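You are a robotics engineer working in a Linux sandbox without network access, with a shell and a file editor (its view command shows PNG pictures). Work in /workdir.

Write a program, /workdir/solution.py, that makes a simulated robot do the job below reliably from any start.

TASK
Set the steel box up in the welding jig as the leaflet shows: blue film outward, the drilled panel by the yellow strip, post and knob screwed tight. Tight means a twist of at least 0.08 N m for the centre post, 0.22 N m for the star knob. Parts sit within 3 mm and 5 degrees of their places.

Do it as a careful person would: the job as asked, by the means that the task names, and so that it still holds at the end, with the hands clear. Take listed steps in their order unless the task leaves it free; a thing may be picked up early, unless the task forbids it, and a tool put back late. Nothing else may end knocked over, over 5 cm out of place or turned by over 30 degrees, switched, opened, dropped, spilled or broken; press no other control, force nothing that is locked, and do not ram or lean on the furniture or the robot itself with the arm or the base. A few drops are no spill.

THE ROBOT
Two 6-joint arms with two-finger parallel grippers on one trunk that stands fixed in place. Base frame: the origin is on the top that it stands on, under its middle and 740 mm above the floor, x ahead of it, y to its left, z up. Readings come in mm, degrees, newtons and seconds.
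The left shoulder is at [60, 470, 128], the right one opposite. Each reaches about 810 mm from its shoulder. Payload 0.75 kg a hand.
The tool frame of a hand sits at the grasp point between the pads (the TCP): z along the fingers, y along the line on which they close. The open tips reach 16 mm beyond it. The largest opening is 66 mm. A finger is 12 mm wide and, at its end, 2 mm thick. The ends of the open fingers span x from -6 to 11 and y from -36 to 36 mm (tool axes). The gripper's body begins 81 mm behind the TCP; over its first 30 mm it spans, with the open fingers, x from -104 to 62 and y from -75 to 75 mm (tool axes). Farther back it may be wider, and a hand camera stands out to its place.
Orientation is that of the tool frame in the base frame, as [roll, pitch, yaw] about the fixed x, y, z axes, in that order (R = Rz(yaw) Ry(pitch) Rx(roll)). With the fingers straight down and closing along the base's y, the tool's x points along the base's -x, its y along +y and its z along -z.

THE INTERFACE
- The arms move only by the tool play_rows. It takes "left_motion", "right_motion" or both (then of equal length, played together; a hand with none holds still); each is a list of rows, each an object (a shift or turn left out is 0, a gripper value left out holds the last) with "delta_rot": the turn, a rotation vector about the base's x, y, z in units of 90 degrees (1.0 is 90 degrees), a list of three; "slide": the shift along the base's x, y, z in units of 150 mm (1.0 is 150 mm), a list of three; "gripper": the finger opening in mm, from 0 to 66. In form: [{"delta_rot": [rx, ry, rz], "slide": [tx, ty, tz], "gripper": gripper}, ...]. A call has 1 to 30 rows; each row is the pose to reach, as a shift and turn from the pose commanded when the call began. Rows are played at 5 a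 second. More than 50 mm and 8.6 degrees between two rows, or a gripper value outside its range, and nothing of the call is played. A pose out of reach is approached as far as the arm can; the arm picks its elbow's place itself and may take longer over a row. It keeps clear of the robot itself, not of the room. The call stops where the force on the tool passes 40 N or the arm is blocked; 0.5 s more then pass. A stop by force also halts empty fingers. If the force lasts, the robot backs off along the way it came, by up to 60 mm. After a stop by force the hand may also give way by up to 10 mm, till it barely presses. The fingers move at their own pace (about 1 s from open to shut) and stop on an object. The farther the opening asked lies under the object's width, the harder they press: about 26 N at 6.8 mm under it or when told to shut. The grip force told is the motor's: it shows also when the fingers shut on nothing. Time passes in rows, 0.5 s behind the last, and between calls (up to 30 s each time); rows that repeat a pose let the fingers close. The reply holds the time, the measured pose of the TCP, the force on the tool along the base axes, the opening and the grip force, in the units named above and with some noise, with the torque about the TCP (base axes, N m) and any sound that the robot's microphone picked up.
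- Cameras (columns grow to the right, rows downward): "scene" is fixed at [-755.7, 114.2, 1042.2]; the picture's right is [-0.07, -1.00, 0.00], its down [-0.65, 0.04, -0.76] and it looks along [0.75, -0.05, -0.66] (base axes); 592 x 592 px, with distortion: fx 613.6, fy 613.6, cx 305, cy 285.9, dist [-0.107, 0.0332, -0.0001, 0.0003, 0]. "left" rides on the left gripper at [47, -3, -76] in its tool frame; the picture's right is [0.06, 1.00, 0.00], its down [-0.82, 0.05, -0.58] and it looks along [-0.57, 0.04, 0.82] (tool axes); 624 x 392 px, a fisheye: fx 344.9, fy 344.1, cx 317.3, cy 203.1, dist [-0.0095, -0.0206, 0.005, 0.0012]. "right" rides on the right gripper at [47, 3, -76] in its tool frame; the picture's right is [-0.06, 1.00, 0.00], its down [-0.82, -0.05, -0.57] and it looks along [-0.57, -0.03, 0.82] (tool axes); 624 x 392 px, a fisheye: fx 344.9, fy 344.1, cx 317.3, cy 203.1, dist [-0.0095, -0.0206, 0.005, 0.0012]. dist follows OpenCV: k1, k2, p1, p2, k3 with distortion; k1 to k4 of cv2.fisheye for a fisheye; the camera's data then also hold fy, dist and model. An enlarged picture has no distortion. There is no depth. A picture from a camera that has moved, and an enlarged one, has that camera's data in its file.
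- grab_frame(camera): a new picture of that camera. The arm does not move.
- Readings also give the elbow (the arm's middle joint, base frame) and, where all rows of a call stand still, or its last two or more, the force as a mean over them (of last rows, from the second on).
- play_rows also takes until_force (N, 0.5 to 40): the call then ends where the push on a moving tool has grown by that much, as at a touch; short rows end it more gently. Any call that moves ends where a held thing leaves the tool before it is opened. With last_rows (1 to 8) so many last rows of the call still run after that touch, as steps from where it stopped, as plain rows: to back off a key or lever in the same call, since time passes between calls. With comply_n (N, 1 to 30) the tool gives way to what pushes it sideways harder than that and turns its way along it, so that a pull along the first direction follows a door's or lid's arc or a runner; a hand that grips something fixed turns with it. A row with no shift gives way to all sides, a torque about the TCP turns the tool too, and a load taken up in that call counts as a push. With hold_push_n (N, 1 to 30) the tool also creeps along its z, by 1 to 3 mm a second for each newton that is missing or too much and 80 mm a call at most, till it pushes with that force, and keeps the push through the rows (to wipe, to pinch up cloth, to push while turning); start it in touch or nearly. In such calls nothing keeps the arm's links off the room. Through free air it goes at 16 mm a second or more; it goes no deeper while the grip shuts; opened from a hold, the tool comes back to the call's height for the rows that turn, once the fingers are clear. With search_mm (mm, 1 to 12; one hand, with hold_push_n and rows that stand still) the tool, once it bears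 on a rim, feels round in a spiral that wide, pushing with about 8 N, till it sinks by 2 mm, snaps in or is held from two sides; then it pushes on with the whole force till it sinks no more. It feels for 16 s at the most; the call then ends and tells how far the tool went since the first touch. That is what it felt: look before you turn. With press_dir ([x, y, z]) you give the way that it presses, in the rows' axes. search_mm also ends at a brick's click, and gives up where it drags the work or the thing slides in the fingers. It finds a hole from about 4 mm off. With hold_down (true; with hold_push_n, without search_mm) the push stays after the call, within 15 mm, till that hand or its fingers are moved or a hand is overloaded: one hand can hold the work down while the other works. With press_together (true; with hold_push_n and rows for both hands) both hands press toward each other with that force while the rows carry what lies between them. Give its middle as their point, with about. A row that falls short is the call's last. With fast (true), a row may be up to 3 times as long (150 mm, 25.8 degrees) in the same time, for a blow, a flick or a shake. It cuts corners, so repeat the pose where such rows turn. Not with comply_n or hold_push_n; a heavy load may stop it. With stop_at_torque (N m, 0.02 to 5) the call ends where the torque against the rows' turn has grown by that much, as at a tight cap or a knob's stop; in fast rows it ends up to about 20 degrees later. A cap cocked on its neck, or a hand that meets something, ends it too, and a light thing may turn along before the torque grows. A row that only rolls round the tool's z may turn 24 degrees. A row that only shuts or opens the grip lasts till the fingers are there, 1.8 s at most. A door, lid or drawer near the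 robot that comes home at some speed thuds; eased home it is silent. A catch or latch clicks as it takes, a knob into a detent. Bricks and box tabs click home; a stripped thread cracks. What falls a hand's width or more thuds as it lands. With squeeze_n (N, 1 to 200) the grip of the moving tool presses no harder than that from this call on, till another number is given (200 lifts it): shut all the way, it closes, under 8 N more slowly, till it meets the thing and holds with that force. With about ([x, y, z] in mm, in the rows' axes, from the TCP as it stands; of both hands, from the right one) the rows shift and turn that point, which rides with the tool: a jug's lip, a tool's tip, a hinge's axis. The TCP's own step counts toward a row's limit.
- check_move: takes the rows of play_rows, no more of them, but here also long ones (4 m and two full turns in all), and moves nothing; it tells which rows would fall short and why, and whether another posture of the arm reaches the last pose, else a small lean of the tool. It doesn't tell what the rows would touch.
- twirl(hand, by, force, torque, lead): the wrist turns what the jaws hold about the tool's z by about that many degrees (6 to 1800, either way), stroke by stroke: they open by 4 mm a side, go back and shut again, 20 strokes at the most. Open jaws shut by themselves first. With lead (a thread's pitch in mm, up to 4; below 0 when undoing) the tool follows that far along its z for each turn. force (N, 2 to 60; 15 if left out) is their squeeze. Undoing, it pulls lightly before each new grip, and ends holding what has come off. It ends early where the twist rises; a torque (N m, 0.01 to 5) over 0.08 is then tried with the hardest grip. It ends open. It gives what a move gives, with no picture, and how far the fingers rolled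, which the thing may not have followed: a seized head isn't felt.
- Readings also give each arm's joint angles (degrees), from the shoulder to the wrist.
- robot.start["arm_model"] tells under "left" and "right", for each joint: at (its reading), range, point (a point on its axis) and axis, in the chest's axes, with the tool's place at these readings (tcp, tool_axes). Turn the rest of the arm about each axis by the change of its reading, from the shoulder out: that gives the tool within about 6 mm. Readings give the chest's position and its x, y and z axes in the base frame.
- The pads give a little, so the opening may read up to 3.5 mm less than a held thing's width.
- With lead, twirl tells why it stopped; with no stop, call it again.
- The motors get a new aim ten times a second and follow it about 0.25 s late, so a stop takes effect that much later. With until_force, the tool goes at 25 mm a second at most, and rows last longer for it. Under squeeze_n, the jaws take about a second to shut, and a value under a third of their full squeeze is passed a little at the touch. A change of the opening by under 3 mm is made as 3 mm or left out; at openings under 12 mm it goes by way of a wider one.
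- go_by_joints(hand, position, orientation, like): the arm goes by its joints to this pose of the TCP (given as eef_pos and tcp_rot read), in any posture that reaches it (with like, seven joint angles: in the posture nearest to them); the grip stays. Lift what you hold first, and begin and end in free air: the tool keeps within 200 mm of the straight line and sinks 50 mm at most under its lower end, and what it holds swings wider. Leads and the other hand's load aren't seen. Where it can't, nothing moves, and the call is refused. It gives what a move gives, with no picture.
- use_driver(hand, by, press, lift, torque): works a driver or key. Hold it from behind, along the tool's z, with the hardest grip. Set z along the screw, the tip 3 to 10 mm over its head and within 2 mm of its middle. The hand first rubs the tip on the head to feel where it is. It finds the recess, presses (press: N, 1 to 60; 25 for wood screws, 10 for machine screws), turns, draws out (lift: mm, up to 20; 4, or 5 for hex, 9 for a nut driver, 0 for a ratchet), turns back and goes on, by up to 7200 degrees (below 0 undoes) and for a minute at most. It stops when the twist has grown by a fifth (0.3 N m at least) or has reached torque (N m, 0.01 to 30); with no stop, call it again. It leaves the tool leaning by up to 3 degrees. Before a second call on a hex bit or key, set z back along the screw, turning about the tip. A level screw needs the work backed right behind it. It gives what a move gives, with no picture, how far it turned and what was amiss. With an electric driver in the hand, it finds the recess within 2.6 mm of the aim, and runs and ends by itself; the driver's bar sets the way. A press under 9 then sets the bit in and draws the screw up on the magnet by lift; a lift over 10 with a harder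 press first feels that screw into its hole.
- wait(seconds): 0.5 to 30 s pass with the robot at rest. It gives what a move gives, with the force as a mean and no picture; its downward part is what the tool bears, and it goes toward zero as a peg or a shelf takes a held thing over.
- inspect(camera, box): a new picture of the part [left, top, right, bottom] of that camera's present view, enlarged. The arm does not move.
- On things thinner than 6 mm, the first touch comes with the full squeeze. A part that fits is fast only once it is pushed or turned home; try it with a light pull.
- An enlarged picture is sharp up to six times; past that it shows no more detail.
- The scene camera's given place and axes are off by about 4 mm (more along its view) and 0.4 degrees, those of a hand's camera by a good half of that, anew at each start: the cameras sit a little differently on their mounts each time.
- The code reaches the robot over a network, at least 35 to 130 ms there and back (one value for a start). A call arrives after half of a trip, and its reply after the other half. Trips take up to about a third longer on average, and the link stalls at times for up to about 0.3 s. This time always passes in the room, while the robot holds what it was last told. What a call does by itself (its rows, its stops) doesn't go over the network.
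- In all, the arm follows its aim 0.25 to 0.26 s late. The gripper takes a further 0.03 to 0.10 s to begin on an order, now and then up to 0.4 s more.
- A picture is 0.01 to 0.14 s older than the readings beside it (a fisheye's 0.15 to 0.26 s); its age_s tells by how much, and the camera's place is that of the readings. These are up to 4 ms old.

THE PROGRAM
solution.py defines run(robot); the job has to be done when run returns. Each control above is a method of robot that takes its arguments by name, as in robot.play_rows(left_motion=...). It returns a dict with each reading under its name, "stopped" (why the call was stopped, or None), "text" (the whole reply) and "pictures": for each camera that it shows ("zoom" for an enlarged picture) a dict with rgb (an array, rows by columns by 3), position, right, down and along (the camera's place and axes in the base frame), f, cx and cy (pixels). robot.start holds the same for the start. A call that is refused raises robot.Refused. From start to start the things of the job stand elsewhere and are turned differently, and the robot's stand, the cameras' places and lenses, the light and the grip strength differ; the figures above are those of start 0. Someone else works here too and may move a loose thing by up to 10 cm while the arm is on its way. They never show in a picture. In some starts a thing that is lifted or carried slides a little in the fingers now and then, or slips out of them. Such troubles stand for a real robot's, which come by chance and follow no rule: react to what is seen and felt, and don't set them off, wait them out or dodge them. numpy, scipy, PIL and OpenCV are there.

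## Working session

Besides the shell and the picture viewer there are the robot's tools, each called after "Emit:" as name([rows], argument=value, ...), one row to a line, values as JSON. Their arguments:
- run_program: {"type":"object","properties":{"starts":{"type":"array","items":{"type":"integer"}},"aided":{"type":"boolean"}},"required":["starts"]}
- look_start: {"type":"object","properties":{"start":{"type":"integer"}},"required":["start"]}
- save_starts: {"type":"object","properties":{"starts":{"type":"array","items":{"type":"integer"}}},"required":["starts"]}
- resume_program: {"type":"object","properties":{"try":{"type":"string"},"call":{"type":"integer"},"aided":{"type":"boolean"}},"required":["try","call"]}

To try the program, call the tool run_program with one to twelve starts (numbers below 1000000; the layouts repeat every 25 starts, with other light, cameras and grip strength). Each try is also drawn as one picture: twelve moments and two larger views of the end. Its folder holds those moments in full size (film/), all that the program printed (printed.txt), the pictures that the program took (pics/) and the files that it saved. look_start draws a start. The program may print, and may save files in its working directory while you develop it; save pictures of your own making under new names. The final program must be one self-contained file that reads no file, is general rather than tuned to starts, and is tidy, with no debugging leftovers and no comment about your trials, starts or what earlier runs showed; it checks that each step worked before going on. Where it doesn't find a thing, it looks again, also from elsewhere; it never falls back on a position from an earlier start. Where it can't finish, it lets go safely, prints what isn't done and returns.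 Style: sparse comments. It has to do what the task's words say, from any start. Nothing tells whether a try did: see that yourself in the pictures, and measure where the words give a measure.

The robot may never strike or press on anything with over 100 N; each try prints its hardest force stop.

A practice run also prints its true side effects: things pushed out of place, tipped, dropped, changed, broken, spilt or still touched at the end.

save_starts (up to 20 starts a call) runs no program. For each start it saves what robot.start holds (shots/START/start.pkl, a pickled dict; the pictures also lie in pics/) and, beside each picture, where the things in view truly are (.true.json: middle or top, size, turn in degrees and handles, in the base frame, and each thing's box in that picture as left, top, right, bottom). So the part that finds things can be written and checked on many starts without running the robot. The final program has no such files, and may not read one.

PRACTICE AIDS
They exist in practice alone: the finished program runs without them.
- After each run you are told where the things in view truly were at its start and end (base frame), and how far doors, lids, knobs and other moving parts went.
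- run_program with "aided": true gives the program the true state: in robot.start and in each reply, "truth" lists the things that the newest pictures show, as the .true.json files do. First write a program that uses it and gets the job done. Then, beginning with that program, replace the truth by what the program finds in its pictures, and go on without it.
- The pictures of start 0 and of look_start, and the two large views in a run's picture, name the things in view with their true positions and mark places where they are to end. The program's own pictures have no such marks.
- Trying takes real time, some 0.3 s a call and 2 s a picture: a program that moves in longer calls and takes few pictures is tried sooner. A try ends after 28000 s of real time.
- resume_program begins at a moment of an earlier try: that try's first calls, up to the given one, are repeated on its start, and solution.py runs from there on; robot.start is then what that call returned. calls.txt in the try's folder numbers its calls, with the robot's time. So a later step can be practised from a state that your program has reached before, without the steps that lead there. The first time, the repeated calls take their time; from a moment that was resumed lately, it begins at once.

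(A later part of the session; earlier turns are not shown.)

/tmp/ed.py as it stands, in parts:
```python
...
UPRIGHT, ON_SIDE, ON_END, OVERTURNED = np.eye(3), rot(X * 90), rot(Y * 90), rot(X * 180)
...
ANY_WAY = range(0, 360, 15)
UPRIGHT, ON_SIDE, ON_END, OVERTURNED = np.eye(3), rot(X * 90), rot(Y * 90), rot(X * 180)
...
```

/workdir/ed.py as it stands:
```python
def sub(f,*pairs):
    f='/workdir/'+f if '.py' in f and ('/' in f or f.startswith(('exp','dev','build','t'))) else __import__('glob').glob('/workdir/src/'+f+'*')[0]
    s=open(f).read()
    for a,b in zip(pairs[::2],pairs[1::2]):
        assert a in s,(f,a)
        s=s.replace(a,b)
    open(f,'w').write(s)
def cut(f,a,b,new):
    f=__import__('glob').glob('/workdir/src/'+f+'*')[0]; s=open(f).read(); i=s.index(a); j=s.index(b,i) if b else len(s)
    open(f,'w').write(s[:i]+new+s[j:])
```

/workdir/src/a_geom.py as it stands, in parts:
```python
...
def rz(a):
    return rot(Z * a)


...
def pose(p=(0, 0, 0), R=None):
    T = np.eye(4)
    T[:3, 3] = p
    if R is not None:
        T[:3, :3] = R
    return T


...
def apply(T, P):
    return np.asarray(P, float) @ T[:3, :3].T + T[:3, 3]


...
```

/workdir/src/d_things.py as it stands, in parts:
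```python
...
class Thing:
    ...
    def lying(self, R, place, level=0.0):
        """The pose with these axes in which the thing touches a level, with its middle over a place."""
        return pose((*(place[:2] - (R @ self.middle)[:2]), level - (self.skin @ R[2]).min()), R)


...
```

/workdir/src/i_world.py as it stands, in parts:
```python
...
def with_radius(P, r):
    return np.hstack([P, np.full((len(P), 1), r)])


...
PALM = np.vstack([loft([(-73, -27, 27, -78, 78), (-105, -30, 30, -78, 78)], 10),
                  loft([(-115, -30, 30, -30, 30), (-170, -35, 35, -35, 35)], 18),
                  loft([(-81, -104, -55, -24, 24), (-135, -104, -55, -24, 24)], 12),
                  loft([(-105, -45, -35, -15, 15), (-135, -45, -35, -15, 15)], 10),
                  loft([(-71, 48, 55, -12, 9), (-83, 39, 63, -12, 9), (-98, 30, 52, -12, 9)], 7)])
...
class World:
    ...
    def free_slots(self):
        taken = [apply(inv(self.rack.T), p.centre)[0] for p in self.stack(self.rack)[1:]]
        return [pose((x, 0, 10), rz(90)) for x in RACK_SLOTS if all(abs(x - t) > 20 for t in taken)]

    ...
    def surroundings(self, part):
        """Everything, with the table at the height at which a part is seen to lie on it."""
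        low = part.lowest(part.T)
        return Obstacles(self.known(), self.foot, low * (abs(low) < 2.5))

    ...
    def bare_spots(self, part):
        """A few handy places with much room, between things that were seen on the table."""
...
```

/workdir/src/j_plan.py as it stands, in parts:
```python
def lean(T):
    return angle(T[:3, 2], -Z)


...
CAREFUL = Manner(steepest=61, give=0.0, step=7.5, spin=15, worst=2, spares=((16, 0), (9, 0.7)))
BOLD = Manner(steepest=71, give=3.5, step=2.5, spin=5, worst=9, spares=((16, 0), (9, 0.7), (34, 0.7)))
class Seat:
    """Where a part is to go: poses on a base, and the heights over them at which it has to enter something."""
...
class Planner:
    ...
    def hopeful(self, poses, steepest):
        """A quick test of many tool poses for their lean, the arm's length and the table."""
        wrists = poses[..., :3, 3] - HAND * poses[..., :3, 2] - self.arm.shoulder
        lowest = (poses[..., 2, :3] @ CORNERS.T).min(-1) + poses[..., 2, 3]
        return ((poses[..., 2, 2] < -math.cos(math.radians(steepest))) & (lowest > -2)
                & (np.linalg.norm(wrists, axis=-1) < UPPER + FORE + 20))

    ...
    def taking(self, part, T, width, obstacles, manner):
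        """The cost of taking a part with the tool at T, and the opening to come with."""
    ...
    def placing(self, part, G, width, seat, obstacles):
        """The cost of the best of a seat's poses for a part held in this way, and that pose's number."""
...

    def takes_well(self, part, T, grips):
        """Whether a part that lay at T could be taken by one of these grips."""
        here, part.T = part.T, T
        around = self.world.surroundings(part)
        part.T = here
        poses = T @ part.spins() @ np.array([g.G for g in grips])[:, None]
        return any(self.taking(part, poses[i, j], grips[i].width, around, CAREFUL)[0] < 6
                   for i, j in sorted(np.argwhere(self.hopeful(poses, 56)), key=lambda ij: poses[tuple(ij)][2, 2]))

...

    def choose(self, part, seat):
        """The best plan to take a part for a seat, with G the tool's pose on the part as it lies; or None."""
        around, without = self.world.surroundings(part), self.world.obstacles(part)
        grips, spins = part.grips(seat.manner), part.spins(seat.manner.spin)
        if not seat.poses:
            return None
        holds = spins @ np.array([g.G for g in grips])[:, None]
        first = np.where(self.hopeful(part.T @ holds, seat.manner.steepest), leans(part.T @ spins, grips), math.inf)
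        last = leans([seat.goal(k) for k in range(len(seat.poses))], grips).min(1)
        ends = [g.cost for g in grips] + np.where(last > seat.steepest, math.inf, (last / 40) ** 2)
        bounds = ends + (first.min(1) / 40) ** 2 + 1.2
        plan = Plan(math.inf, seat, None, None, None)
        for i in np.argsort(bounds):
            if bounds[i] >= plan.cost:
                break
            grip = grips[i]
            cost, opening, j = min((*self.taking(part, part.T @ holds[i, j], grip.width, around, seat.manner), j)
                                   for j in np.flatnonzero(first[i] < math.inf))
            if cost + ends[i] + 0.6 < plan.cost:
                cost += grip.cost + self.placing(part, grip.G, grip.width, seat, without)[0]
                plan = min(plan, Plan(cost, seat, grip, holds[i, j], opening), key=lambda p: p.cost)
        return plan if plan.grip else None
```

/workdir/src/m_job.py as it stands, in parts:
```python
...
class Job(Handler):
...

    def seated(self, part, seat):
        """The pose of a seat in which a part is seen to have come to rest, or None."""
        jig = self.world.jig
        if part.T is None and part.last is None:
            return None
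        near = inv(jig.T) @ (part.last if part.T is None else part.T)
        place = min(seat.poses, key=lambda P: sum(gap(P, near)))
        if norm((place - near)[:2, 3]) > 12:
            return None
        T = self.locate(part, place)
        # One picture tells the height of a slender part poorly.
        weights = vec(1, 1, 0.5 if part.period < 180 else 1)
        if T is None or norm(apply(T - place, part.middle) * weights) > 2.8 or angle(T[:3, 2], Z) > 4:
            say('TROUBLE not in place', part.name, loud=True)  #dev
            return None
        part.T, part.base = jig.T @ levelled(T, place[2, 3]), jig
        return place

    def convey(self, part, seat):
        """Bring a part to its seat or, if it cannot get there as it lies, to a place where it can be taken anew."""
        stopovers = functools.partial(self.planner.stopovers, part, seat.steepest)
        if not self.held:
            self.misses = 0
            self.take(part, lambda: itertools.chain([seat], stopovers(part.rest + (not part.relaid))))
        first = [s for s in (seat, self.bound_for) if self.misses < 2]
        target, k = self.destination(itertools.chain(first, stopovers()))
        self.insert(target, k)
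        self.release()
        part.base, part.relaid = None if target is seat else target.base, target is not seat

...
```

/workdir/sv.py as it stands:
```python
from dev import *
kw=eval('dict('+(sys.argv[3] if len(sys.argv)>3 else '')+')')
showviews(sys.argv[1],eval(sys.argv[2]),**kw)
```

```bash
cd /workdir; grep -v creep runs/034_start30/say.txt | awk '$1>=285 && $1<=670 || $1=="TRUTH"' | sed -n '14,110p' | cut -c1-165
```

```text
311 v27 at gate 72 0 0 [0.1 -0.2 -0.1 -0.2 0.4 0.4]
318 v27 landed 0.00 [-0.8 -0.8 0.0 -0.3 0.1 0.5]
   TRUTH purge ring [316.0 251.0 23.0] y-99 t0
323 v28 anchor 0.85 760 [0.3 -1.3 0.3 -0.3 0.1 0.1]
323 v28 check purge ring 0.90 128 [-0.4 -0.8 -0.1 0.1 -0.1 0.0] loose 0.86 124 [-0.3 -0.8 -0.1 0.2 -0.5 0.0]
323 v28 MOUNTED purge ring
323 v28 plan slotted block(-12,143,13.0 t0 y59) cost 11.6 width 18 opening 34 lean 45 BOLD 6.0 [-73.5 16.1 131.4 -79.0 44.3 -42.8]
323 v28 go 2
333 v29 review slotted block(-12,143,13.0 t0 y59) 0.87 284 [1.2 2.5 0.3 -0.0 0.2 0.2]
343 v29 at grip [-0.7 -0.5 -0.4 0.4 0.8 -0.3]
345 v29 gripped 17.20 [-1.2 -0.3 -0.2 0.0 0.7 -0.8]
347 v29 REPLY stopped in row 5 (left hand): the held thing left the tool; the commanded pose is now the measured one stopped in row 5 (left hand): the held thing lef
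347 v29 TROUBLE the slotted block does not come free
350 v29 recover 27.90 False
354 v29 go 1
   TRUTH slotted block [-17.0 149.0 14.0] y-146 t0
360 v30 go 1
363 v31 go 1
368 v32 found slotted block(-11,151,12.5 t0 y36)
368 v32 plan slotted block(124,98,12.6 t0 y8) cost 3.5 width 18 opening 34 lean 30  [-64.8 33.2 93.6 -36.5 66.0 -53.0]
368 v32 go 1
385 v33 review slotted block(124,98,12.6 t0 y8) 0.90 186 [0.0 2.5 0.2 -0.0 0.1 0.1]
392 v33 at grip [-0.3 -0.3 -0.2 0.0 -0.1 -0.0]
394 v33 gripped 17.20 [-0.5 0.2 -0.2 0.1 -0.0 -0.1]
395 v33 lifted [-0.7 0.6 -0.1 0.3 0.2 0.0] 17.20
395 v33 go 3
400 v34 anchor 0.88 467 [-0.1 -0.8 -0.1 -0.5 0.1 -0.0]
400 v34 in hand slotted block 0.98 166 [-0.1 -0.3 0.1 -0.0 -0.2 -0.2]
407 v35 anchor 0.87 371 [-0.2 -1.1 -0.4 -0.5 0.1 -0.0]
407 v35 in hand slotted block 0.94 159 [-0.1 0.1 0.0 -0.1 -0.1 -0.1]
412 v35 at gate 16 0 0 [0.3 0.1 -0.2 -0.1 -0.1 -0.2]
416 v36 anchor 0.78 205 [-0.2 -0.6 -0.2 -0.3 0.1 0.1]
416 v36 in hand slotted block 0.96 148 [-0.0 0.0 -0.1 0.0 0.0 0.0]
416 v36 landed -0.80 [-0.5 0.5 -0.9 -0.0 0.7 0.0]
   TRUTH slotted block [377.0 313.0 30.0] y135 t0
420 v37 anchor 0.81 625 [-0.0 -0.7 -0.4 -0.5 0.0 -0.0]
420 v37 check slotted block 0.99 169 [-0.5 0.2 -0.3 -0.1 0.0 0.1] loose 0.99 170 [-0.8 0.3 -0.9 0.1 0.4 0.1]
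420 v37 MOUNTED slotted block
420 v37 plan slotted block(312,43,9.5 t9 y-149) cost 3.6 width 18 opening 34 lean 21  [-67.9 44.6 70.3 18.1 68.4 -105.3]
420 v37 go 1
426 v38 review slotted block(312,43,9.5 t9 y-149) 0.94 241 [-1.6 -3.1 2.8 -1.1 9.0 2.2]
426 v38 plan slotted block(310,46,12.1 t0 y-146) cost 3.3 width 56 opening 66 lean 0  [-59.7 43.4 70.4 -4.5 65.6 0.1]
426 v38 go 1
431 v39 review slotted block(310,46,12.1 t0 y-146) 0.91 247 [-0.3 1.2 -0.7 -0.2 -0.1 0.1]
435 v39 at grip [-0.0 0.1 0.1 0.3 0.3 -0.5]
437 v39 gripped 55.60 [0.2 -1.3 0.1 0.0 0.3 -0.4]
438 v39 lifted [-0.3 -0.0 0.1 -0.1 -0.1 -0.1] 55.60
438 v39 go 2
442 v40 anchor 0.95 187 [-0.5 -0.5 -0.4 0.0 0.0 -0.0]
442 v40 in hand slotted block 0.84 183 [0.9 -0.3 0.0 -0.4 0.7 0.1]
447 v41 anchor 0.91 167 [-0.5 -0.7 -0.0 0.0 0.0 -0.0]
447 v41 in hand slotted block 0.84 183 [0.2 0.1 -0.2 0.4 0.1 0.3]
449 v41 at gate 16 0 0 [0.1 0.0 0.8 -0.5 -0.5 0.3]
453 v42 anchor 0.90 175 [-0.7 -0.6 -0.1 0.0 0.1 -0.1]
453 v42 in hand slotted block 0.81 141 [0.2 0.2 -0.2 0.1 0.0 0.1]
453 v42 landed -0.80 [-0.2 0.2 -0.5 0.0 -0.9 0.1]
   TRUTH slotted block [253.0 189.0 30.0] y-45 t0
459 v43 anchor 0.95 266 [-0.6 -0.7 -0.2 0.0 0.1 -0.0]
459 v43 check slotted block 0.91 193 [-0.4 0.0 -0.9 -0.1 -0.1 -0.1] loose 0.92 194 [-0.3 0.2 -1.4 -0.2 -0.3 -0.1]
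459 v43 MOUNTED slotted block
459 v43 plan slotted block(204,413,13.7 t0 y93) cost 3.6 width 18 opening 34 lean 29  [-45.2 6.8 132.9 16.8 64.8 32.0]
459 v43 go 3
459 v43 CHECK left hand would fall short: row 28 (row 28: the arm would meet the robot's body; short by 12.0 mm and 0.0 degrees; no clear posture reaches the last po
459 v43 plan slotted block(204,413,13.7 t0 y93) cost 3.6 width 18 opening 34 lean 29  [-44.1 5.6 133.4 17.2 65.1 -146.9]
459 v43 go 3
459 v43 CHECK left hand would fall short: row 27, 28 (row 27: the arm would meet the robot's body; short by 11.0 mm and 0.0 degrees; no clear posture reaches the las
459 v43 plan slotted block(204,413,13.7 t0 y93) cost 4.0 width 18 opening 34 lean 37  [-47.9 11.3 130.8 19.4 69.7 -152.0]
459 v43 go 3
459 v43 CHECK left hand would fall short: row 27, 28 (row 27: the arm would meet the robot's body; short by 3.0 mm and 0.0 degrees; no clear posture reaches the last
459 v43 plan slotted block(204,413,13.7 t0 y93) cost 4.0 width 18 opening 34 lean 37  [-48.8 12.5 130.4 19.0 69.4 27.1]
459 v43 go 3
459 v43 CHECK left hand would fall short: row 28 (row 28: the arm would meet the robot's body; short by 4.0 mm and 0.0 degrees; no clear posture reaches the last pos
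459 v43 plan slotted block(204,413,13.7 t0 y93) cost 4.7 width 18 opening 34 lean 44  [-50.8 17.1 128.2 21.0 74.4 -156.0]
459 v43 go 3
459 v43 CHECK left hand would fall short: row 28 (row 28: the arm would meet the robot's body; short by 4.0 mm and 0.0 degrees; no clear posture reaches the last pos
459 v43 plan slotted block(204,413,13.7 t0 y93) cost 5.6 width 18 opening 34 lean 30  [19.0 -5.6 146.0 -40.6 55.0 -45.4]
459 v43 go 3
459 v43 CHECK left hand would fall short: row 23, 24, 25, 26, 27, 28 (row 23: the arm would meet the robot's body; short by 4.0 mm and 0.0 degrees; no clear posture 
459 v43 plan slotted block(204,413,13.7 t0 y93) cost 5.6 width 18 opening 34 lean 30  [17.3 -6.9 146.2 -40.8 55.2 132.7]
459 v43 go 3
459 v43 CHECK left hand would fall short: row 23, 24, 25, 26, 27, 28 (row 23: the arm would meet the robot's body; short by 3.0 mm and 0.0 degrees; no clear posture 
459 v43 plan slotted block(204,413,13.7 t0 y93) cost 5.7 width 18 opening 34 lean 52  [-53.1 23.0 125.6 22.2 79.0 -159.2]
459 v43 no way
459 v43 plan slotted block(204,413,13.7 t0 y93) cost 6.1 width 18 opening 34 lean 37  [25.0 -1.4 146.0 -45.5 59.3 144.4]
459 v43 go 3
459 v43 CHECK left hand would fall short: row 23, 24, 25, 26, 27, 28 (row 23: the arm would meet the robot's body; short by 4.0 mm and 0.0 degrees; no clear posture 
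459 v43 plan slotted block(204,413,13.7 t0 y93) cost 6.1 width 18 opening 34 lean 37  [26.4 0.2 145.8 -45.2 58.9 -33.8]
459 v43 go 3
459 v43 CHECK left hand would fall short: row 22, 23, 24, 25, 26, 27, 28 (row 22: the arm would meet the robot's body; short by 7.0 mm and 0.0 degrees; no clear post
459 v43 plan slotted block(204,413,13.7 t0 y93) cost 6.8 width 18 opening 34 lean 45  [31.4 5.2 145.4 -48.4 63.4 154.2]
459 v43 go 3
459 v43 CHECK left hand would fall short: row 22, 23, 24, 25, 26, 27, 28 (row 22: the arm would meet the robot's body; short by 10.0 mm and 0.0 degrees; no clear pos
459 v43 plan slotted block(204,413,13.7 t0 y93) cost 6.8 width 18 opening 34 lean 45  [32.5 7.0 145.1 -48.2 62.9 -24.3]
459 v43 go 3
459 v43 CHECK left hand would fall short: row 21, 22, 23, 24, 25, 26, 27, 28 (row 21: the arm would meet the robot's body; short by 7.0 mm and 0.0 degrees; no clear 
459 v43 plan slotted block(204,413,13.7 t0 y93) cost 7.6 width 56 opening 66 lean 14  [-28.8 -20.3 150.8 7.7 37.5 -37.2]
459 v43 go 2
```

```bash
cd /workdir && grep -v "creep\|CHECK\| go [0-9]\|anchor" runs/034_start30/say.txt | awk '$1>=459 && $1<=730 || $1=="TRUTH"' | grep -v "^459" | sed -n '8,70p' | cut -c1-165; python3 sv.py 034_start30 "[48,49,50,53]" "size=624,cols=2"
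```

```text
525 v44 at grip [0.6 0.1 -0.2 -0.1 -0.2 -0.0]
527 v44 gripped 55.60 [0.6 -0.5 -0.1 -0.1 0.2 -0.4]
528 v44 lifted [-0.5 -0.7 -0.9 -0.1 0.4 -0.3] 55.60
534 v45 in hand slotted block 0.99 208 [-0.3 -0.1 -0.3 -0.2 0.2 0.0]
   TRUTH slotted block [449.0 415.0 14.0] y179 t0
550 v46 review slotted block(449,429,13.0 t0 y0) 0.88 287 [0.9 0.4 -0.0 0.0 -0.3 -0.3]
550 v46 review peg board(555,402,5.1 t0 y35) 0.94 226 [-0.1 -1.6 -0.5 -0.2 -0.3 0.2]
554 v47 review slotted block(450,430,12.9 t0 y0) 0.81 233 [-1.1 -0.2 -0.2 -0.2 -0.0 0.2]
554 v47 review peg board(556,401,4.6 t0 y36) 0.67 66 [-0.5 1.1 -0.3 0.1 -0.0 -0.1]
554 v47 TROUBLE the slotted block cannot be taken where it lies
554 v47 recover 65.50 False
574 v50 found slotted block(451,429,13.5 t0 y0)
574 v50 plan slotted block(-11,151,12.5 t0 y36) cost 6.9 width 18 opening 34 lean 52  [-73.3 19.5 132.2 -89.9 48.9 147.1]
580 v51 review slotted block(-11,151,12.5 t0 y36) 0.91 226 [0.2 2.0 1.9 -0.1 0.2 -0.5]
588 v51 at grip [0.0 -0.6 -0.2 -0.2 0.2 0.4]
589 v51 gripped 17.20 [0.3 -1.0 0.2 -0.6 0.1 0.4]
591 v51 lifted [-1.4 0.9 -0.5 0.2 0.3 -0.4] 17.20
596 v52 in hand slotted block 0.88 141 [-0.9 0.2 -0.0 -0.5 0.0 -0.3]
598 v53 in hand slotted block 0.88 141 [0.0 -0.0 0.1 -0.0 0.1 0.1]
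602 v53 at gate 16 0 0 [0.1 0.2 -0.6 0.3 -0.1 0.3]
606 v54 in hand slotted block 0.85 140 [-0.2 0.0 -0.0 1.1 0.5 -0.9]
609 v54 at gate 16 0 0 [-0.3 0.2 0.7 -0.1 0.3 -0.2]
614 v55 in hand slotted block 0.90 104 [-0.1 -0.2 -0.0 -0.4 0.1 0.4]
614 v55 landed 0.50 [-1.5 -0.4 0.3 0.1 0.3 0.1]
   TRUTH slotted block [271.0 295.0 30.0] y-135 t0
619 v56 check slotted block 0.95 189 [-0.3 -0.2 -0.3 -0.0 0.1 0.0] loose 0.95 189 [-1.0 -0.1 -0.6 0.1 0.3 0.0]
619 v56 MOUNTED slotted block
619 v56 plan slotted block(451,429,13.5 t0 y0) cost 1.6 width 18 opening 34 lean 0  [-7.6 29.0 94.4 -4.9 56.4 -4.3]
628 v57 review slotted block(451,429,13.5 t0 y0) 0.88 201 [-1.6 0.5 -0.6 0.0 -0.1 -0.2]
628 v57 review peg board(555,401,4.4 t0 y36) 0.96 221 [0.1 -0.6 -0.2 -0.1 -0.4 0.1]
637 v57 at grip [-0.2 -0.5 -0.0 -0.0 0.2 -0.3]
638 v57 gripped 17.20 [-0.5 0.1 -0.1 0.1 0.3 -0.6]
640 v57 lifted [0.6 0.3 0.6 0.1 -0.1 -0.1] 17.20
642 v58 in hand slotted block 0.92 184 [0.0 -0.2 -0.1 -0.0 0.1 0.2]
658 v59 review slotted block(449,429,12.9 t0 y0) 0.86 282 [0.8 0.1 0.2 0.1 -0.3 -0.1]
658 v59 review peg board(556,401,4.2 t0 y36) 0.94 226 [0.5 -0.1 0.8 -0.2 -0.3 -0.1]
662 v60 review slotted block(450,429,13.1 t0 y0) 0.84 241 [-1.0 -0.3 -0.3 -0.3 -0.0 0.2]
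662 v60 review peg board(556,401,4.9 t0 y36) 0.67 66 [-0.4 0.9 -0.4 0.1 -0.0 -0.0]
662 v60 TROUBLE the slotted block cannot be taken where it lies
662 v60 recover 65.90 False
682 v63 found slotted block(450,428,13.5 t0 y0)
682 v63 plan slotted block(450,428,13.5 t0 y0) cost 1.6 width 18 opening 34 lean 0  [-7.9 28.9 94.6 -4.7 56.2 -4.4]
701 v64 review slotted block(450,428,13.5 t0 y0) 0.86 197 [-0.7 0.8 -0.8 -0.1 -0.0 0.1]
701 v64 review peg board(555,401,4.6 t0 y36) 0.94 212 [-0.2 -0.7 -0.5 -0.1 -0.3 0.1]
706 v64 at grip [-0.7 0.2 0.5 0.1 0.4 0.2]
708 v64 gripped 17.20 [-0.7 0.5 0.4 0.2 0.4 0.2]
709 v64 lifted [0.1 0.2 0.3 0.0 0.0 -0.1] 17.20
712 v65 in hand slotted block 0.91 176 [-0.2 -0.2 -0.3 -0.2 0.0 -0.5]
723 v66 review slotted block(448,428,13.0 t0 y0) 0.93 236 [0.2 -0.2 0.1 0.1 -0.1 0.0]
723 v66 review peg board(556,401,4.1 t0 y36) 0.98 233 [-0.0 -0.0 0.2 -0.1 -0.1 -0.1]
726 v67 review slotted block(448,428,13.1 t0 y0) 0.88 287 [0.3 0.3 -0.3 0.1 -0.3 -0.1]
726 v67 review peg board(556,401,4.3 t0 y36) 0.94 225 [0.1 -0.2 0.3 -0.2 -0.3 0.0]
726 v67 TROUBLE the slotted block cannot be taken where it lies
726 v67 recover 65.90 False
```

View /tmp/a.png

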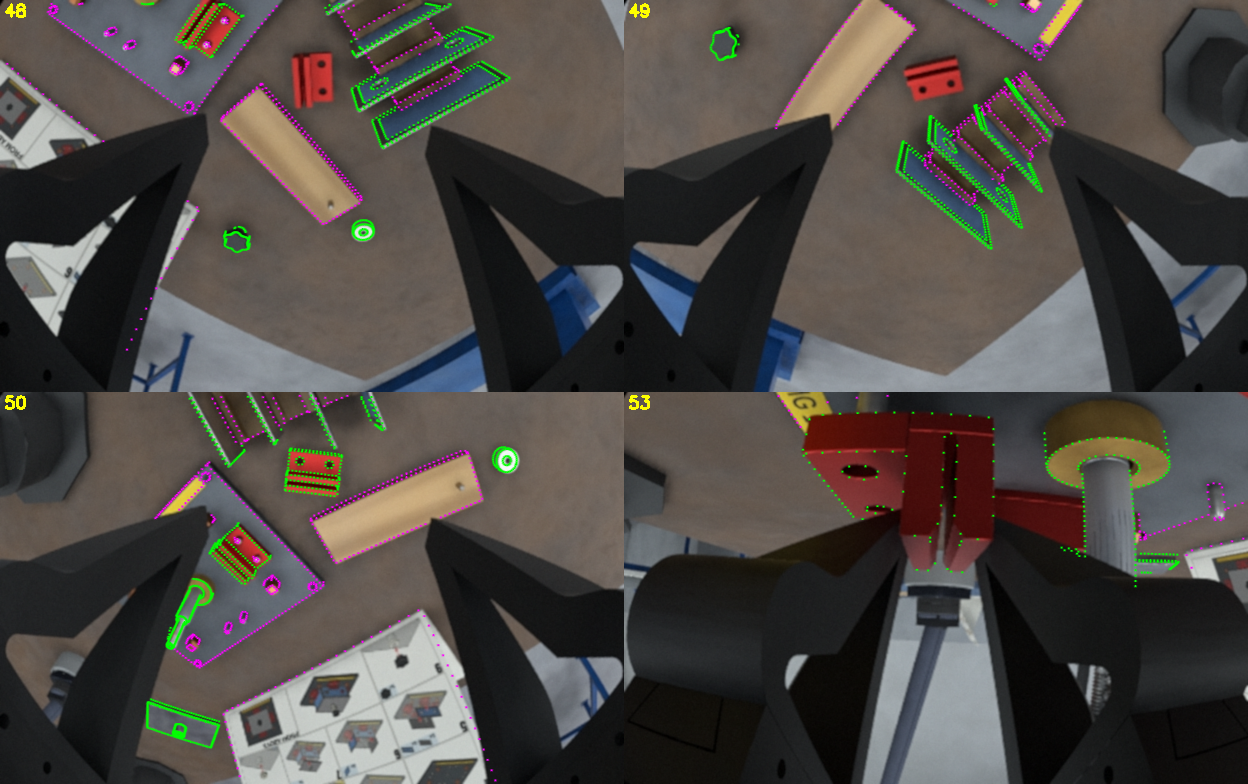

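```bash
cd /workdir && python3 - <<'E'
from ed import *
cut('j_plan','    def takes_well','    def choose','''    def takes_well(self, part, T, grips, useful, most):
        """Whether a part that lay at T could be taken by a useful one of these grips, at a bearable cost."""
        here, part.T = part.T, T
        around = self.world.surroundings(part)
        part.T = here
        poses = T @ part.spins() @ np.array([g.G for g in grips])[:, None]
        return any(useful(i) and self.taking(part, poses[i, j], grips[i].width, around, CAREFUL)[0] < most
                   for i, j in sorted(np.argwhere(self.hopeful(poses, 56)), key=lambda ij: poses[tuple(ij)][2, 2]))

    def stopovers(self, part, goal=None, count=None):
        """Seats where a part can be taken anew for its goal, in the first so many of its rests; then with less room to spare."""
        w = self.world
        if part in w.panels:
            yield Seat(w.rack, [slot @ pose(R=rz(a)) for slot in w.free_slots() for a in (0, 180)], (18,), hover=95)
            return
        spots, obstacles, grips = w.bare_spots(part), w.obstacles(part), part.grips(CAREFUL)

        def serving(R):
            T = part.lying(R, Z)
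            return [g for g in grips if lean(T @ g.G) < 56 and min(apply(T @ g.G, PALM)[:, 2]) > 9]

        @functools.cache
        def reaches_goal(i):
            return not goal or self.placing(part, upright[i].G, upright[i].width, goal, obstacles)[0] < 8

        upright = serving(UPRIGHT)
        for manner, (R, _) in itertools.product((CAREFUL, BOLD), part.rests[:count]):
            poses = [part.lying(rz(a) @ R, spot) for spot in spots for a in ANY_WAY]
            poses = [P for P in poses if obstacles.around(P, with_radius(part.skin, 0), table=False) > 12]
            if R is UPRIGHT:
                poses = [P for P in poses if self.takes_well(part, P, upright, reaches_goal, 4.5 if manner is CAREFUL else 8)]
            elif manner is CAREFUL:
                onward = serving(ON_SIDE) if R[2, 2] < -0.2 else upright
                poses = [P for P in poses if self.takes_well(part, P, onward, lambda i: True, 6)]
            spins = part.spins()[:1] if R is UPRIGHT else part.spins()[::3]
            yield Seat(None, [P @ S for P in poses for S in spins], manner=manner)

''')
sub('m_job','part, seat.steepest)','part, seat)')
E
cat t38.py; for s in 26 41 43; do echo == $s; grep -v "anchor\|afar" runs/034_start$s/say.txt | grep -B13 -A1 "go home" | cut -c1-125; done | head -150
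```

```text
from dev import *
import time
class A:
    shoulder=vec(60,470,128); load=0
def setup(run):
    L=loadlog(run); a=types.SimpleNamespace(shoulder=vec(60,470,128),load=0); a.model=Calibration(a.shoulder); a.model.x=L['x']; a.model.mount=L['mount']
    w=World(a); vs=[e for e in L['log'] if e['kind']=='view']
    return L,a,w,vs
def at(w,e,key='before'):
    for t,T in zip([w.jig,w.leaflet,w.rack,w.board]+w.parts,e[key]): t.T=T
    w.ground+=[t.centre[:2] for t in w.known()]
def plan(P,part,seat):
    t=time.time()
    def seats():
        yield seat
        yield from P.stopovers(part,part.rest+(not part.relaid))
    for s in seats():
        c=P.choose(part,s)
        if c:
            k=P.placing(part,c.grip.G,c.grip.width,s,P.world.obstacles(part))[1]
            T=part.T@c.G
            print(part.name,part.centre,'cost %.1f gripcost %.1f w%d o%d lean %d'%(c.cost,c.grip.cost,c.grip.width,c.opening,lean(T)),'bold' if s.manner is BOLD else '','direct' if s is seat else 'stop tilt %d lean %d'%(angle(s.goal(k)[:3,2],Z),lean(s.goal(k)@c.grip.G)),P.arm.model.joints(T,0),'palm %.1f'%apply(T,PALM)[:,2].min(),'%.1fs'%(time.time()-t))
            return None if s is seat else s.goal(k)
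    print(part.name,part.centre,'NONE','%.1fs'%(time.time()-t))
def chain_plan(P,part,seat):
    part.relaid=False
    for _ in range(5):
        T=plan(P,part,seat)
        if T is None: return
        part.T=T; part.relaid=True
if __name__=='__main__':
  for run,name in (('028_start17','washer'),('028_start3','cover'),('028_start5','blocks'),('028_start0','knob'),('028_start1','knob')):
    L,a,w,vs=setup(run); print(run)
    e=[e for e in vs if e['tag']=='centre post'][0]; at(w,e); P=Planner(a,w); jig=w.jig
    seat={'washer':Seat(jig,spun(PLATE+97),(20,)),'cover':Seat(jig,spun(PLATE+67,180),(42,8)),'blocks':Seat(jig,[block_pose(s) for s in range(4)],(16,)),'knob':Seat(jig,spun(PLATE+114),(4,),steepest=3)}[name]
    for part in (w.blocks if name=='blocks' else [getattr(w,name)]):
        chain_plan(P,part,seat); part.T=None
== 26
100 v18 creep -1.02 2.58 [1.6 -1.1 2.4 0.3 -0.5 0.0]
101 v18 creep -0.14 2.27 [1.1 0.6 1.0 1.1 0.0 0.2]
102 v18 at grip [-0.5 -0.1 0.6 0.7 0.5 0.4]
104 v18 gripped 14.80 [-0.1 0.2 0.5 0.9 0.4 0.4]
106 v18 lifted [0.6 0.1 -1.4 -0.1 0.0 0.2] 14.80
106 v18 go 2
116 v19 in hand centre post 0.93 80 [-0.2 -0.1 1.8 0.4 -0.1 0.2]
120 v20 in hand centre post 0.94 81 [0.0 -0.1 -0.0 0.0 0.0 0.0]
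120 v20 at gate 7 0 0 [0.1 0.1 1.0 -0.2 -0.4 0.1]
121 v20 creep 0.63 2.80 [-0.6 -0.3 -0.5 -0.8 -0.7 -0.5]
122 v20 creep 1.14 4.07 [0.5 -0.9 -1.3 -0.8 -1.0 -0.8]
122 v21 in hand centre post 0.80 83 [1.8 0.1 0.7 -1.2 2.3 -0.5]
122 v21 landed 0.30 [-4.6 0.6 0.5 0.0 2.2 0.9]
122 v21 TROUBLE the centre post does not go home
124 v21 recover 14.80 True
--
508 v56 gripped 1.50 [1.2 -0.6 0.5 -0.0 0.3 -0.3]
509 v56 lifted [-0.1 -0.3 1.3 0.0 -0.1 -0.3] 1.50
509 v56 go 3
515 v58 in hand drilled panel 0.76 183 [-1.1 -0.4 -3.9 0.2 0.3 0.3]
520 v60 in hand drilled panel 0.75 182 [-0.5 0.1 -0.7 0.1 -0.4 0.1]
524 v60 at gate 23 0 0 [0.2 -0.2 -1.2 -0.3 -0.4 0.3]
526 v60 creep -0.64 1.03 [0.0 -0.4 0.3 -0.6 -1.0 -0.5]
527 v60 creep 0.22 -0.35 [0.2 0.0 -0.3 -0.3 -0.5 -0.6]
528 v60 creep 0.66 3.86 [1.2 1.4 -1.3 0.3 0.0 -0.5]
529 v60 creep 0.65 4.71 [1.7 0.8 0.2 -0.2 -0.7 -0.4]
530 v60 creep 4.38 18.10 [0.7 1.7 -4.6 -0.2 -0.7 -0.4]
530 v62 in hand drilled panel 0.83 170 [-0.0 0.0 0.3 1.1 0.5 0.1]
530 v62 landed 3.60 [-0.8 0.7 3.6 1.8 -0.1 0.5]
530 v62 TROUBLE the drilled panel does not go home
534 v62 recover 1.50 True
--
625 v81 creep -1.26 0.78 [0.5 0.3 1.7 0.1 0.0 -0.2]
629 v81 at grip [-0.6 0.2 -0.4 0.1 0.5 0.1]
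631 v81 gripped 1.30 [-0.2 0.0 -0.0 0.1 0.4 -0.0]
632 v81 lifted [1.7 -1.4 0.8 -0.1 -0.2 0.0] 1.30
632 v81 go 2
638 v83 in hand short panel 0.84 157 [0.0 -0.3 0.6 0.2 -0.4 0.4]
649 v85 in hand short panel 0.77 110 [-1.4 -0.0 -0.8 -0.6 1.8 0.1]
656 v85 at gate 23 0 0 [-0.0 -0.3 -0.3 0.0 0.2 -0.1]
657 v85 creep -1.13 0.59 [-0.1 0.8 0.4 -0.1 -0.9 -0.2]
658 v85 creep -0.57 4.21 [0.8 -0.9 -0.3 -0.2 -0.2 -0.1]
659 v85 creep 3.07 7.23 [-2.6 2.2 -4.1 -0.1 -0.2 -0.4]
659 v87 in hand short panel 0.78 82 [1.2 -0.1 -0.7 -0.6 -4.9 -0.1]
659 v87 landed 3.10 [-1.7 -0.8 4.1 -0.8 5.0 0.5]
659 v87 TROUBLE the short panel does not go home
663 v87 recover 1.30 True
== 41
628 v77 at grip [-0.8 0.0 0.3 0.2 0.1 -0.1]
630 v77 gripped 1.10 [-1.3 -0.2 0.3 0.1 0.2 -0.1]
632 v77 lifted [0.5 0.4 -0.0 0.1 -0.0 -0.2] 1.10
632 v77 go 3
636 v79 in hand short panel 0.88 262 [-0.2 -0.3 -0.3 -0.3 0.0 0.1]
649 v81 in hand short panel 0.91 266 [0.1 -0.1 -0.1 0.2 -0.0 -0.1]
651 v81 at gate 23 0 0 [-0.1 -0.2 -1.0 -0.6 0.6 0.4]
652 v81 creep -0.32 1.30 [0.1 -0.8 -0.5 -1.8 -0.1 -0.0]
653 v81 creep 0.23 4.60 [0.7 -1.5 -0.2 -1.1 0.3 -0.4]
654 v81 creep 2.71 9.37 [-2.6 2.3 -4.4 -0.9 0.5 -0.5]
656 v81 creep 5.63 7.54 [-2.5 2.3 -4.5 -0.9 0.4 -0.3]
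656 v83 in hand short panel 0.85 186 [-2.0 0.2 0.4 -0.3 6.4 0.1]
656 v83 landed 3.50 [2.3 -0.7 3.8 -1.3 -6.7 0.3]
656 v83 TROUBLE the short panel does not go home
659 v83 recover 1.10 True
663 v84 in hand short panel 0.74 45 [0.0 -0.2 0.0 0.0 -0.0 -0.1]
663 v84 go 1
664 v86 in hand short panel 0.92 280 [-0.9 -0.0 0.5 0.0 0.3 0.0]
674 v88 in hand short panel 0.86 252 [0.9 0.3 0.5 0.3 -0.2 -0.2]
679 v88 at gate 23 0 0 [0.4 -0.2 -0.0 -0.3 0.2 -0.3]
680 v88 creep -0.52 0.25 [0.4 -0.2 -0.1 -1.3 -0.4 0.0]
682 v88 creep -0.72 4.84 [0.7 -0.8 0.3 -0.7 -0.0 0.1]
683 v88 creep 3.48 7.94 [-2.6 2.9 -4.5 -0.5 0.4 0.2]
683 v90 in hand short panel 0.85 191 [-1.3 -0.1 -0.6 -0.5 6.4 0.4]
683 v90 landed 3.50 [2.7 -0.4 4.0 -1.1 -6.4 -0.4]
683 v90 TROUBLE the short panel does not go home
686 v90 recover 1.10 True
--
723 v95 creep 0.66 1.80 [1.4 -0.8 -0.3 0.1 -0.4 0.1]
724 v95 at grip [0.2 -0.1 -0.3 0.3 -0.2 0.0]
725 v95 gripped 1.10 [-0.8 -0.1 -0.3 0.4 0.1 -0.1]
727 v95 lifted [1.0 -0.3 0.4 0.1 0.1 -0.1] 1.10
727 v95 go 2
731 v97 in hand short panel 0.89 265 [-1.4 -0.3 -0.5 -0.3 0.5 -0.1]
744 v99 in hand short panel 0.90 263 [0.7 0.0 0.1 0.2 -0.1 -0.1]
747 v99 at gate 23 0 0 [0.3 0.1 0.8 -0.5 0.3 0.2]
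748 v99 creep 0.59 0.77 [-1.2 0.3 -1.5 -1.1 0.1 -0.2]
749 v99 creep 0.34 6.90 [0.0 -1.0 0.0 -0.7 0.3 -0.4]
750 v99 creep 3.57 7.31 [-3.5 2.9 -4.2 -0.7 0.5 -0.6]
750 v101 in hand short panel 0.91 191 [-1.7 -0.1 0.3 -0.2 6.5 0.3]
750 v101 landed 3.20 [2.0 -0.8 3.8 -1.1 -6.6 0.3]
750 v101 TROUBLE the short panel does not go home
752 v101 recover 1.10 True
== 43
582 v68 creep -0.22 0.70 [1.7 -0.1 0.5 0.1 -0.3 -0.3]
584 v68 at grip [-0.0 -0.3 0.6 0.2 0.2 0.2]
585 v68 gripped 1.20 [-0.2 -0.2 0.5 0.2 0.2 0.1]
587 v68 lifted [1.5 0.3 -0.8 0.1 -0.2 -0.1] 1.20
587 v68 go 2
593 v70 in hand short panel 0.91 202 [1.0 -0.1 -1.7 -0.2 0.6 -0.1]
605 v72 in hand short panel 0.94 183 [-0.3 -0.0 0.5 0.0 -0.3 -0.0]
609 v72 at gate 23 0 0 [0.1 -0.3 0.1 0.3 -0.6 -0.1]
610 v72 creep -0.90 1.29 [-0.6 0.2 0.4 -0.0 -1.3 -0.4]
611 v72 creep -1.20 0.86 [0.8 -0.1 0.6 0.3 -0.8 -0.5]
612 v72 creep 0.81 6.24 [-0.8 -0.0 -1.6 0.0 -1.1 -0.4]
612 v74 in hand short panel 0.74 111 [-0.5 -0.1 -1.3 0.2 -2.8 0.2]
612 v74 landed 0.60 [-3.6 0.7 1.7 -0.6 3.6 0.1]
612 v74 TROUBLE the short panel does not go home
616 v74 recover 1.20 True
--
658 v84 at grip [0.0 0.2 -0.1 0.0 0.0 0.2]
659 v84 gripped 1.20 [1.2 -0.4 -0.0 -0.2 -0.2 -0.0]
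661 v84 lifted [1.8 -0.4 -0.0 -0.1 -0.1 -0.1] 1.20
661 v84 go 3
   TRUTH panel rack [470.0 448.0 14.0] y-147 t0
665 v86 in hand short panel 0.80 143 [0.0 -0.2 -0.8 0.3 -0.1 -0.2]
674 v88 in hand short panel 0.77 103 [-0.7 -0.0 0.6 0.3 1.1 0.2]
683 v88 at gate 23 0 0 [-0.2 0.5 0.6 -0.7 -0.3 -0.1]
684 v88 creep 0.61 2.39 [-0.1 -0.4 -0.6 -0.3 0.1 -0.1]
685 v88 creep 0.93 1.45 [-0.0 0.3 -0.8 -0.8 -0.4 -0.3]
686 v88 creep 3.59 9.67 [0.1 0.2 -4.0 -0.9 -0.5 -0.3]
686 v90 in hand short panel 0.88 82 [0.1 -0.1 0.1 -0.3 -0.3 0.0]
686 v90 landed 8.10 [-0.5 0.1 7.9 -0.7 -0.7 0.3]
686 v90 TROUBLE the short panel does not go home
688 v90 recover 1.20 True
```

```bash
cd /workdir && grep -v "anchor\|creep" runs/034_start26/say.txt | awk '$1>=495 && $1<=565' | cut -c1-135; cat hv.py; python3 hv.py 034_26:57 034_26:58 034_26:61 034_26:62
```

```text
499 v56 rack 0.78 566 [0.8 -0.7 -1.1 -0.0 0.2 -0.0]
499 v56 review drilled panel(512,500,43.8 t0 y141) 1.00 97 [0.1 0.0 0.0 -0.0 0.0 0.1]
499 v56 review peg board(632,426,3.9 t0 y40) 1.00 64 [-0.5 0.7 0.9 -0.0 -0.0 0.3]
506 v56 at grip [0.6 0.1 0.5 0.3 0.5 0.3]
508 v56 gripped 1.50 [1.2 -0.6 0.5 -0.0 0.3 -0.3]
509 v56 lifted [-0.1 -0.3 1.3 0.0 -0.1 -0.3] 1.50
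509 v56 go 3
515 v58 afar 0.89 1082 [0.7 -0.1 -2.6 0.3 -0.0 -0.2]
515 v58 in hand drilled panel 0.76 183 [-1.1 -0.4 -3.9 0.2 0.3 0.3]
520 v60 afar 0.90 1084 [1.2 -0.6 -2.4 0.3 -0.1 -0.4]
520 v60 in hand drilled panel 0.75 182 [-0.5 0.1 -0.7 0.1 -0.4 0.1]
524 v60 at gate 23 0 0 [0.2 -0.2 -1.2 -0.3 -0.4 0.3]
530 v62 afar 0.88 1047 [0.6 -0.7 -2.2 0.3 0.0 -0.3]
530 v62 in hand drilled panel 0.83 170 [-0.0 0.0 0.3 1.1 0.5 0.1]
530 v62 landed 3.60 [-0.8 0.7 3.6 1.8 -0.1 0.5]
530 v62 TROUBLE the drilled panel does not go home
534 v62 recover 1.50 True
536 v63 in hand drilled panel 0.67 57 [0.0 -0.2 0.0 -0.1 0.0 0.1]
536 v63 go 1
538 v65 afar 0.89 1126 [0.6 -0.3 -2.4 0.2 0.0 -0.3]
538 v65 in hand drilled panel 0.87 212 [0.2 0.1 0.3 -1.2 -0.5 -0.1]
547 v67 afar 0.88 1069 [0.6 -0.5 -2.6 0.3 -0.0 -0.4]
547 v67 in hand drilled panel 0.74 178 [-0.0 0.1 0.0 0.1 0.1 0.1]
550 v67 at gate 23 0 0 [0.4 0.2 -0.6 -0.2 0.0 0.0]
555 v69 afar 0.88 1019 [0.5 -0.4 -2.2 0.3 0.0 -0.2]
555 v69 in hand drilled panel 0.88 176 [0.1 0.1 -0.1 0.9 0.3 0.1]
555 v69 landed 2.60 [-0.5 0.5 3.3 1.3 -0.4 0.2]
563 v71 afar 0.88 1088 [0.6 -0.2 -2.6 0.3 -0.0 -0.2]
563 v71 check drilled panel 0.88 275 [0.0 0.1 0.6 -0.1 0.0 0.3] loose 0.98 313 [-0.4 0.4 2.2 0.1 -0.1 0.3]
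563 v71 MOUNTED drilled panel
563 v71 plan long panel(540,536,43.6 t0 y141) cost 1.2 width 2 opening 18 lean 0  [7.7 40.6 64.8 0.4 72.9 46.4]
563 v71 go 1
from dev import *
ims=[]
for a in sys.argv[1:]:
    d,n=a.split(':'); d=d.replace('_','_start'); v,w,p=heldview(d,int(n))
    box=(0,0,592,592) if v.e['tool'] is None else (180,60,270,270) if p.radius<65 else (116,0,392,392)
    if v.e['tool'] is None: box=(0,0,v.w,v.h)
    ims.append(goodbad(v,p.shape,p.T,420,box,w.screens(p)))
grid(ims,3,'/tmp/a.png')
```

View /tmp/a.png

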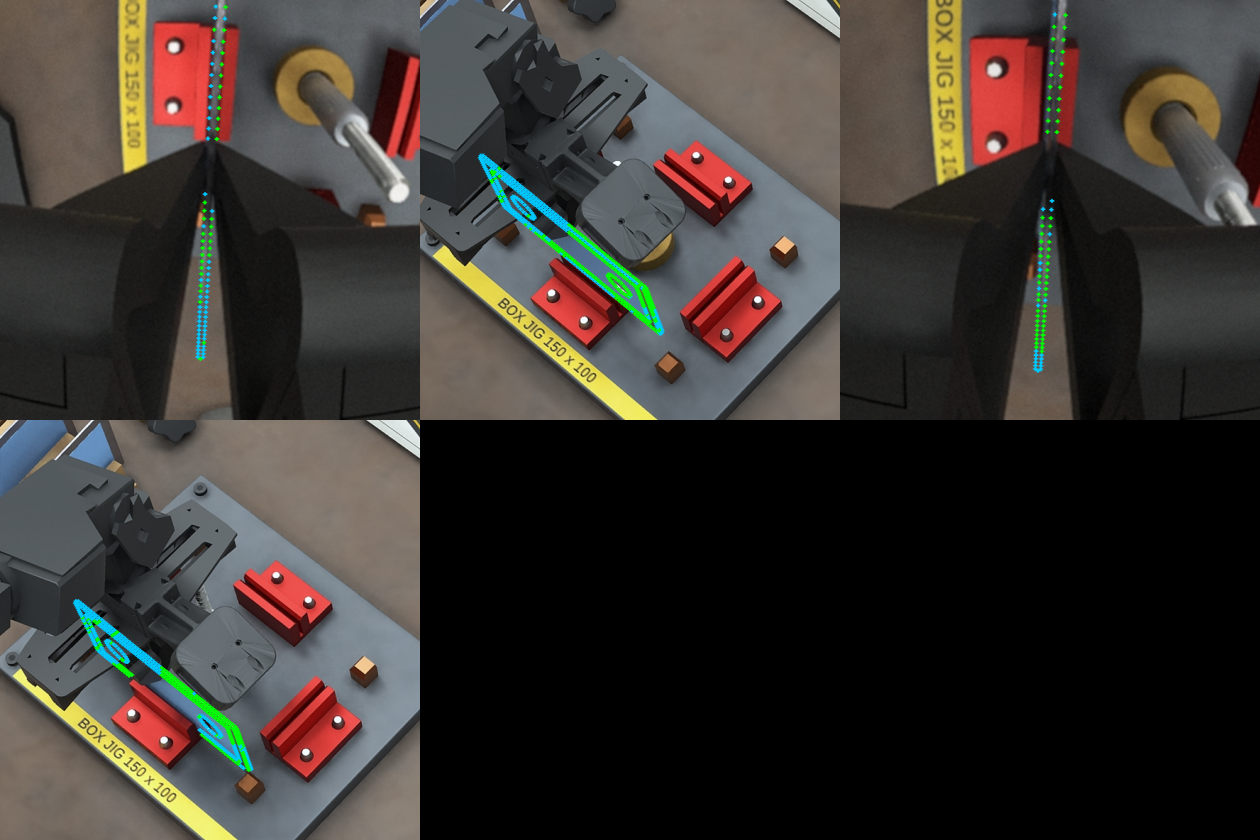

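```bash
cd /workdir && f(){ echo "== $1"; grep -v "anchor\|afar" runs/034_start$1/say.txt | grep -B$3 -A$4 "$2" | cut -c1-230; }; f 26 "pose is out" 9 3; f 7 "was stopped" 4 3; f 25 "was stopped" 4 3; f 28 "no way to the" 6 4; f 14 "was missed" 10 8
```

```text
== 26
902 v120 creep 4.23 4.26 [-2.0 -0.5 -3.9 -0.2 0.1 -1.1]
903 v120 creep 5.12 4.52 [-2.4 -0.6 -4.4 -0.4 0.4 -2.1]
904 v120 creep 3.76 3.24 [-2.4 -0.5 -2.6 -0.4 -0.3 -2.4]
905 v120 creep 5.16 6.37 [-2.3 -0.3 -4.8 -0.2 0.5 -1.0]
906 v120 creep 4.58 4.15 [-2.5 -0.5 -3.8 0.0 0.1 -1.1]
908 v120 creep 4.67 5.59 [-2.5 -0.7 -3.6 -0.3 0.4 -1.5]
909 v120 creep 3.91 3.21 [-2.1 -0.1 -2.3 -0.1 -0.2 -1.5]
910 v120 creep 2.97 6.62 [-1.6 -0.3 -2.1 -0.1 -0.3 -1.9]
910 v120 landed 1.10 [0.4 0.3 1.1 0.0 0.3 1.9]
914 v120 TROUBLE a pose is out of reach
914 v120 recover 40.50 False
   TRUTH thrust washer [314.0 322.0 118.0] y111 t0
914 v121 check washer 0.85 105 [-0.1 0.6 -0.1 0.0 -0.4 0.0] loose 0.89 112 [-0.0 0.6 0.1 -0.2 -1.6 -0.0]
== 7
404 v37 gripped 17.30 [-1.0 -1.0 0.0 -0.3 0.4 -0.5]
406 v37 lifted [-0.8 -1.6 0.5 -0.2 0.3 -0.2] 17.30
406 v37 go 3
408 v37 REPLY stopped in row 5 (left hand): the held thing left the tool; the commanded pose is now the measured one stopped in row 5 (left hand): the held thing left the tool; the commanded pose is now the measured one
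408 v37 TROUBLE the arm was stopped on its way
410 v37 recover 27.90 False
414 v37 go 1
   TRUTH slotted block [131.0 117.0 14.0] y-107 t0
== 25
701 v89 gripped 23.20 [0.0 -0.5 -1.0 0.9 0.7 -0.5]
703 v89 lifted [1.0 -1.1 1.5 -0.2 -0.1 0.0] 23.20
703 v89 go 2
705 v89 REPLY stopped in row 5 (left hand): the held thing left the tool; the commanded pose is now the measured one stopped in row 5 (left hand): the held thing left the tool; the commanded pose is now the measured one
705 v89 TROUBLE the arm was stopped on its way
708 v89 recover 34.00 False
712 v89 go 1
   TRUTH top cover [155.0 -86.0 15.0] y-30 t0
== 28
893 v101 creep -1.26 1.84 [1.9 0.3 1.5 0.2 -0.3 0.0]
896 v101 at grip [-0.3 -0.9 0.4 -0.2 0.3 0.1]
898 v101 gripped 38.70 [-0.1 -1.1 0.6 -0.2 0.2 -0.3]
900 v101 lifted [1.2 0.6 1.0 0.1 -0.0 -0.1] 38.70
900 v101 go 1
900 v101 CHECK left hand would fall short: row 14, 15, 16, 17, 18, 19, 20, 21, 22, 23, 24, 25, 26, 27, 28 (row 14: joint 6 at its end (1 is at the shoulder); short by 4.0 mm and 28.0 degrees; another posture of the arm reaches the
900 v101 TROUBLE there is no way to the place of the star knob
901 v101 recover 38.70 True
902 v102 in hand star knob 0.83 123 [-1.4 -0.2 -0.4 -0.1 1.5 -0.1]
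902 v102 go 1
914 v103 in hand star knob 0.77 116 [0.0 -0.1 0.1 -0.1 0.0 -0.1]
== 14
269 v23 check centre post 0.71 268 [-0.0 -0.5 0.3 -0.1 -0.2 0.0] loose 0.71 274 [-0.0 -0.4 1.3 0.3 -0.3 -0.0]
269 v23 TIGHT centre post 0.23
269 v23 plan purge ring(520,299,6.4 t0 y-0) cost 4.8 width 42 opening 58 lean 37  [-33.8 38.0 90.8 49.9 45.4 -100.7]
269 v23 go 2
281 v24 review purge ring(520,299,6.4 t0 y-0) 0.93 215 [-1.1 0.7 0.1 0.3 0.0 -0.0]
281 v24 review peg board(703,385,4.7 t0 y73) 0.97 221 [2.9 -0.2 -1.2 -0.0 -0.2 0.5]
285 v24 creep 0.43 1.63 [-0.4 0.6 -0.8 0.7 0.4 0.5]
286 v24 creep 0.24 0.79 [-0.4 1.7 -1.2 -0.4 1.8 0.7]
289 v24 at grip [-0.8 0.5 0.1 0.3 0.5 0.5]
291 v24 gripped 0.00 [-0.8 0.7 0.1 0.3 0.5 0.3]
293 v24 TROUBLE the purge ring was missed
293 v24 recover 57.50 False
296 v24 plan purge ring(519,299,6.5 t0 y30) cost 4.8 width 42 opening 58 lean 37  [-31.2 34.1 97.9 54.4 33.0 -91.7]
296 v24 go 1
   TRUTH purge ring [446.0 363.0 7.0] y11 t0
306 v25 review purge ring(519,299,6.5 t0 y30) 0.00 0 [0.0 -0.0 -0.0 -0.0 0.0 0.0]
306 v25 review peg board(704,388,3.5 t0 y74) 0.98 248 [-0.8 -0.0 0.5 -0.2 -0.2 0.1]
306 v25 found purge ring(448,366,6.8 t0 y0)
306 v25 plan purge ring(448,366,6.8 t0 y0) cost 4.7 width 42 opening 58 lean 37  [-31.1 24.6 114.1 59.8 38.3 -111.2]
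```

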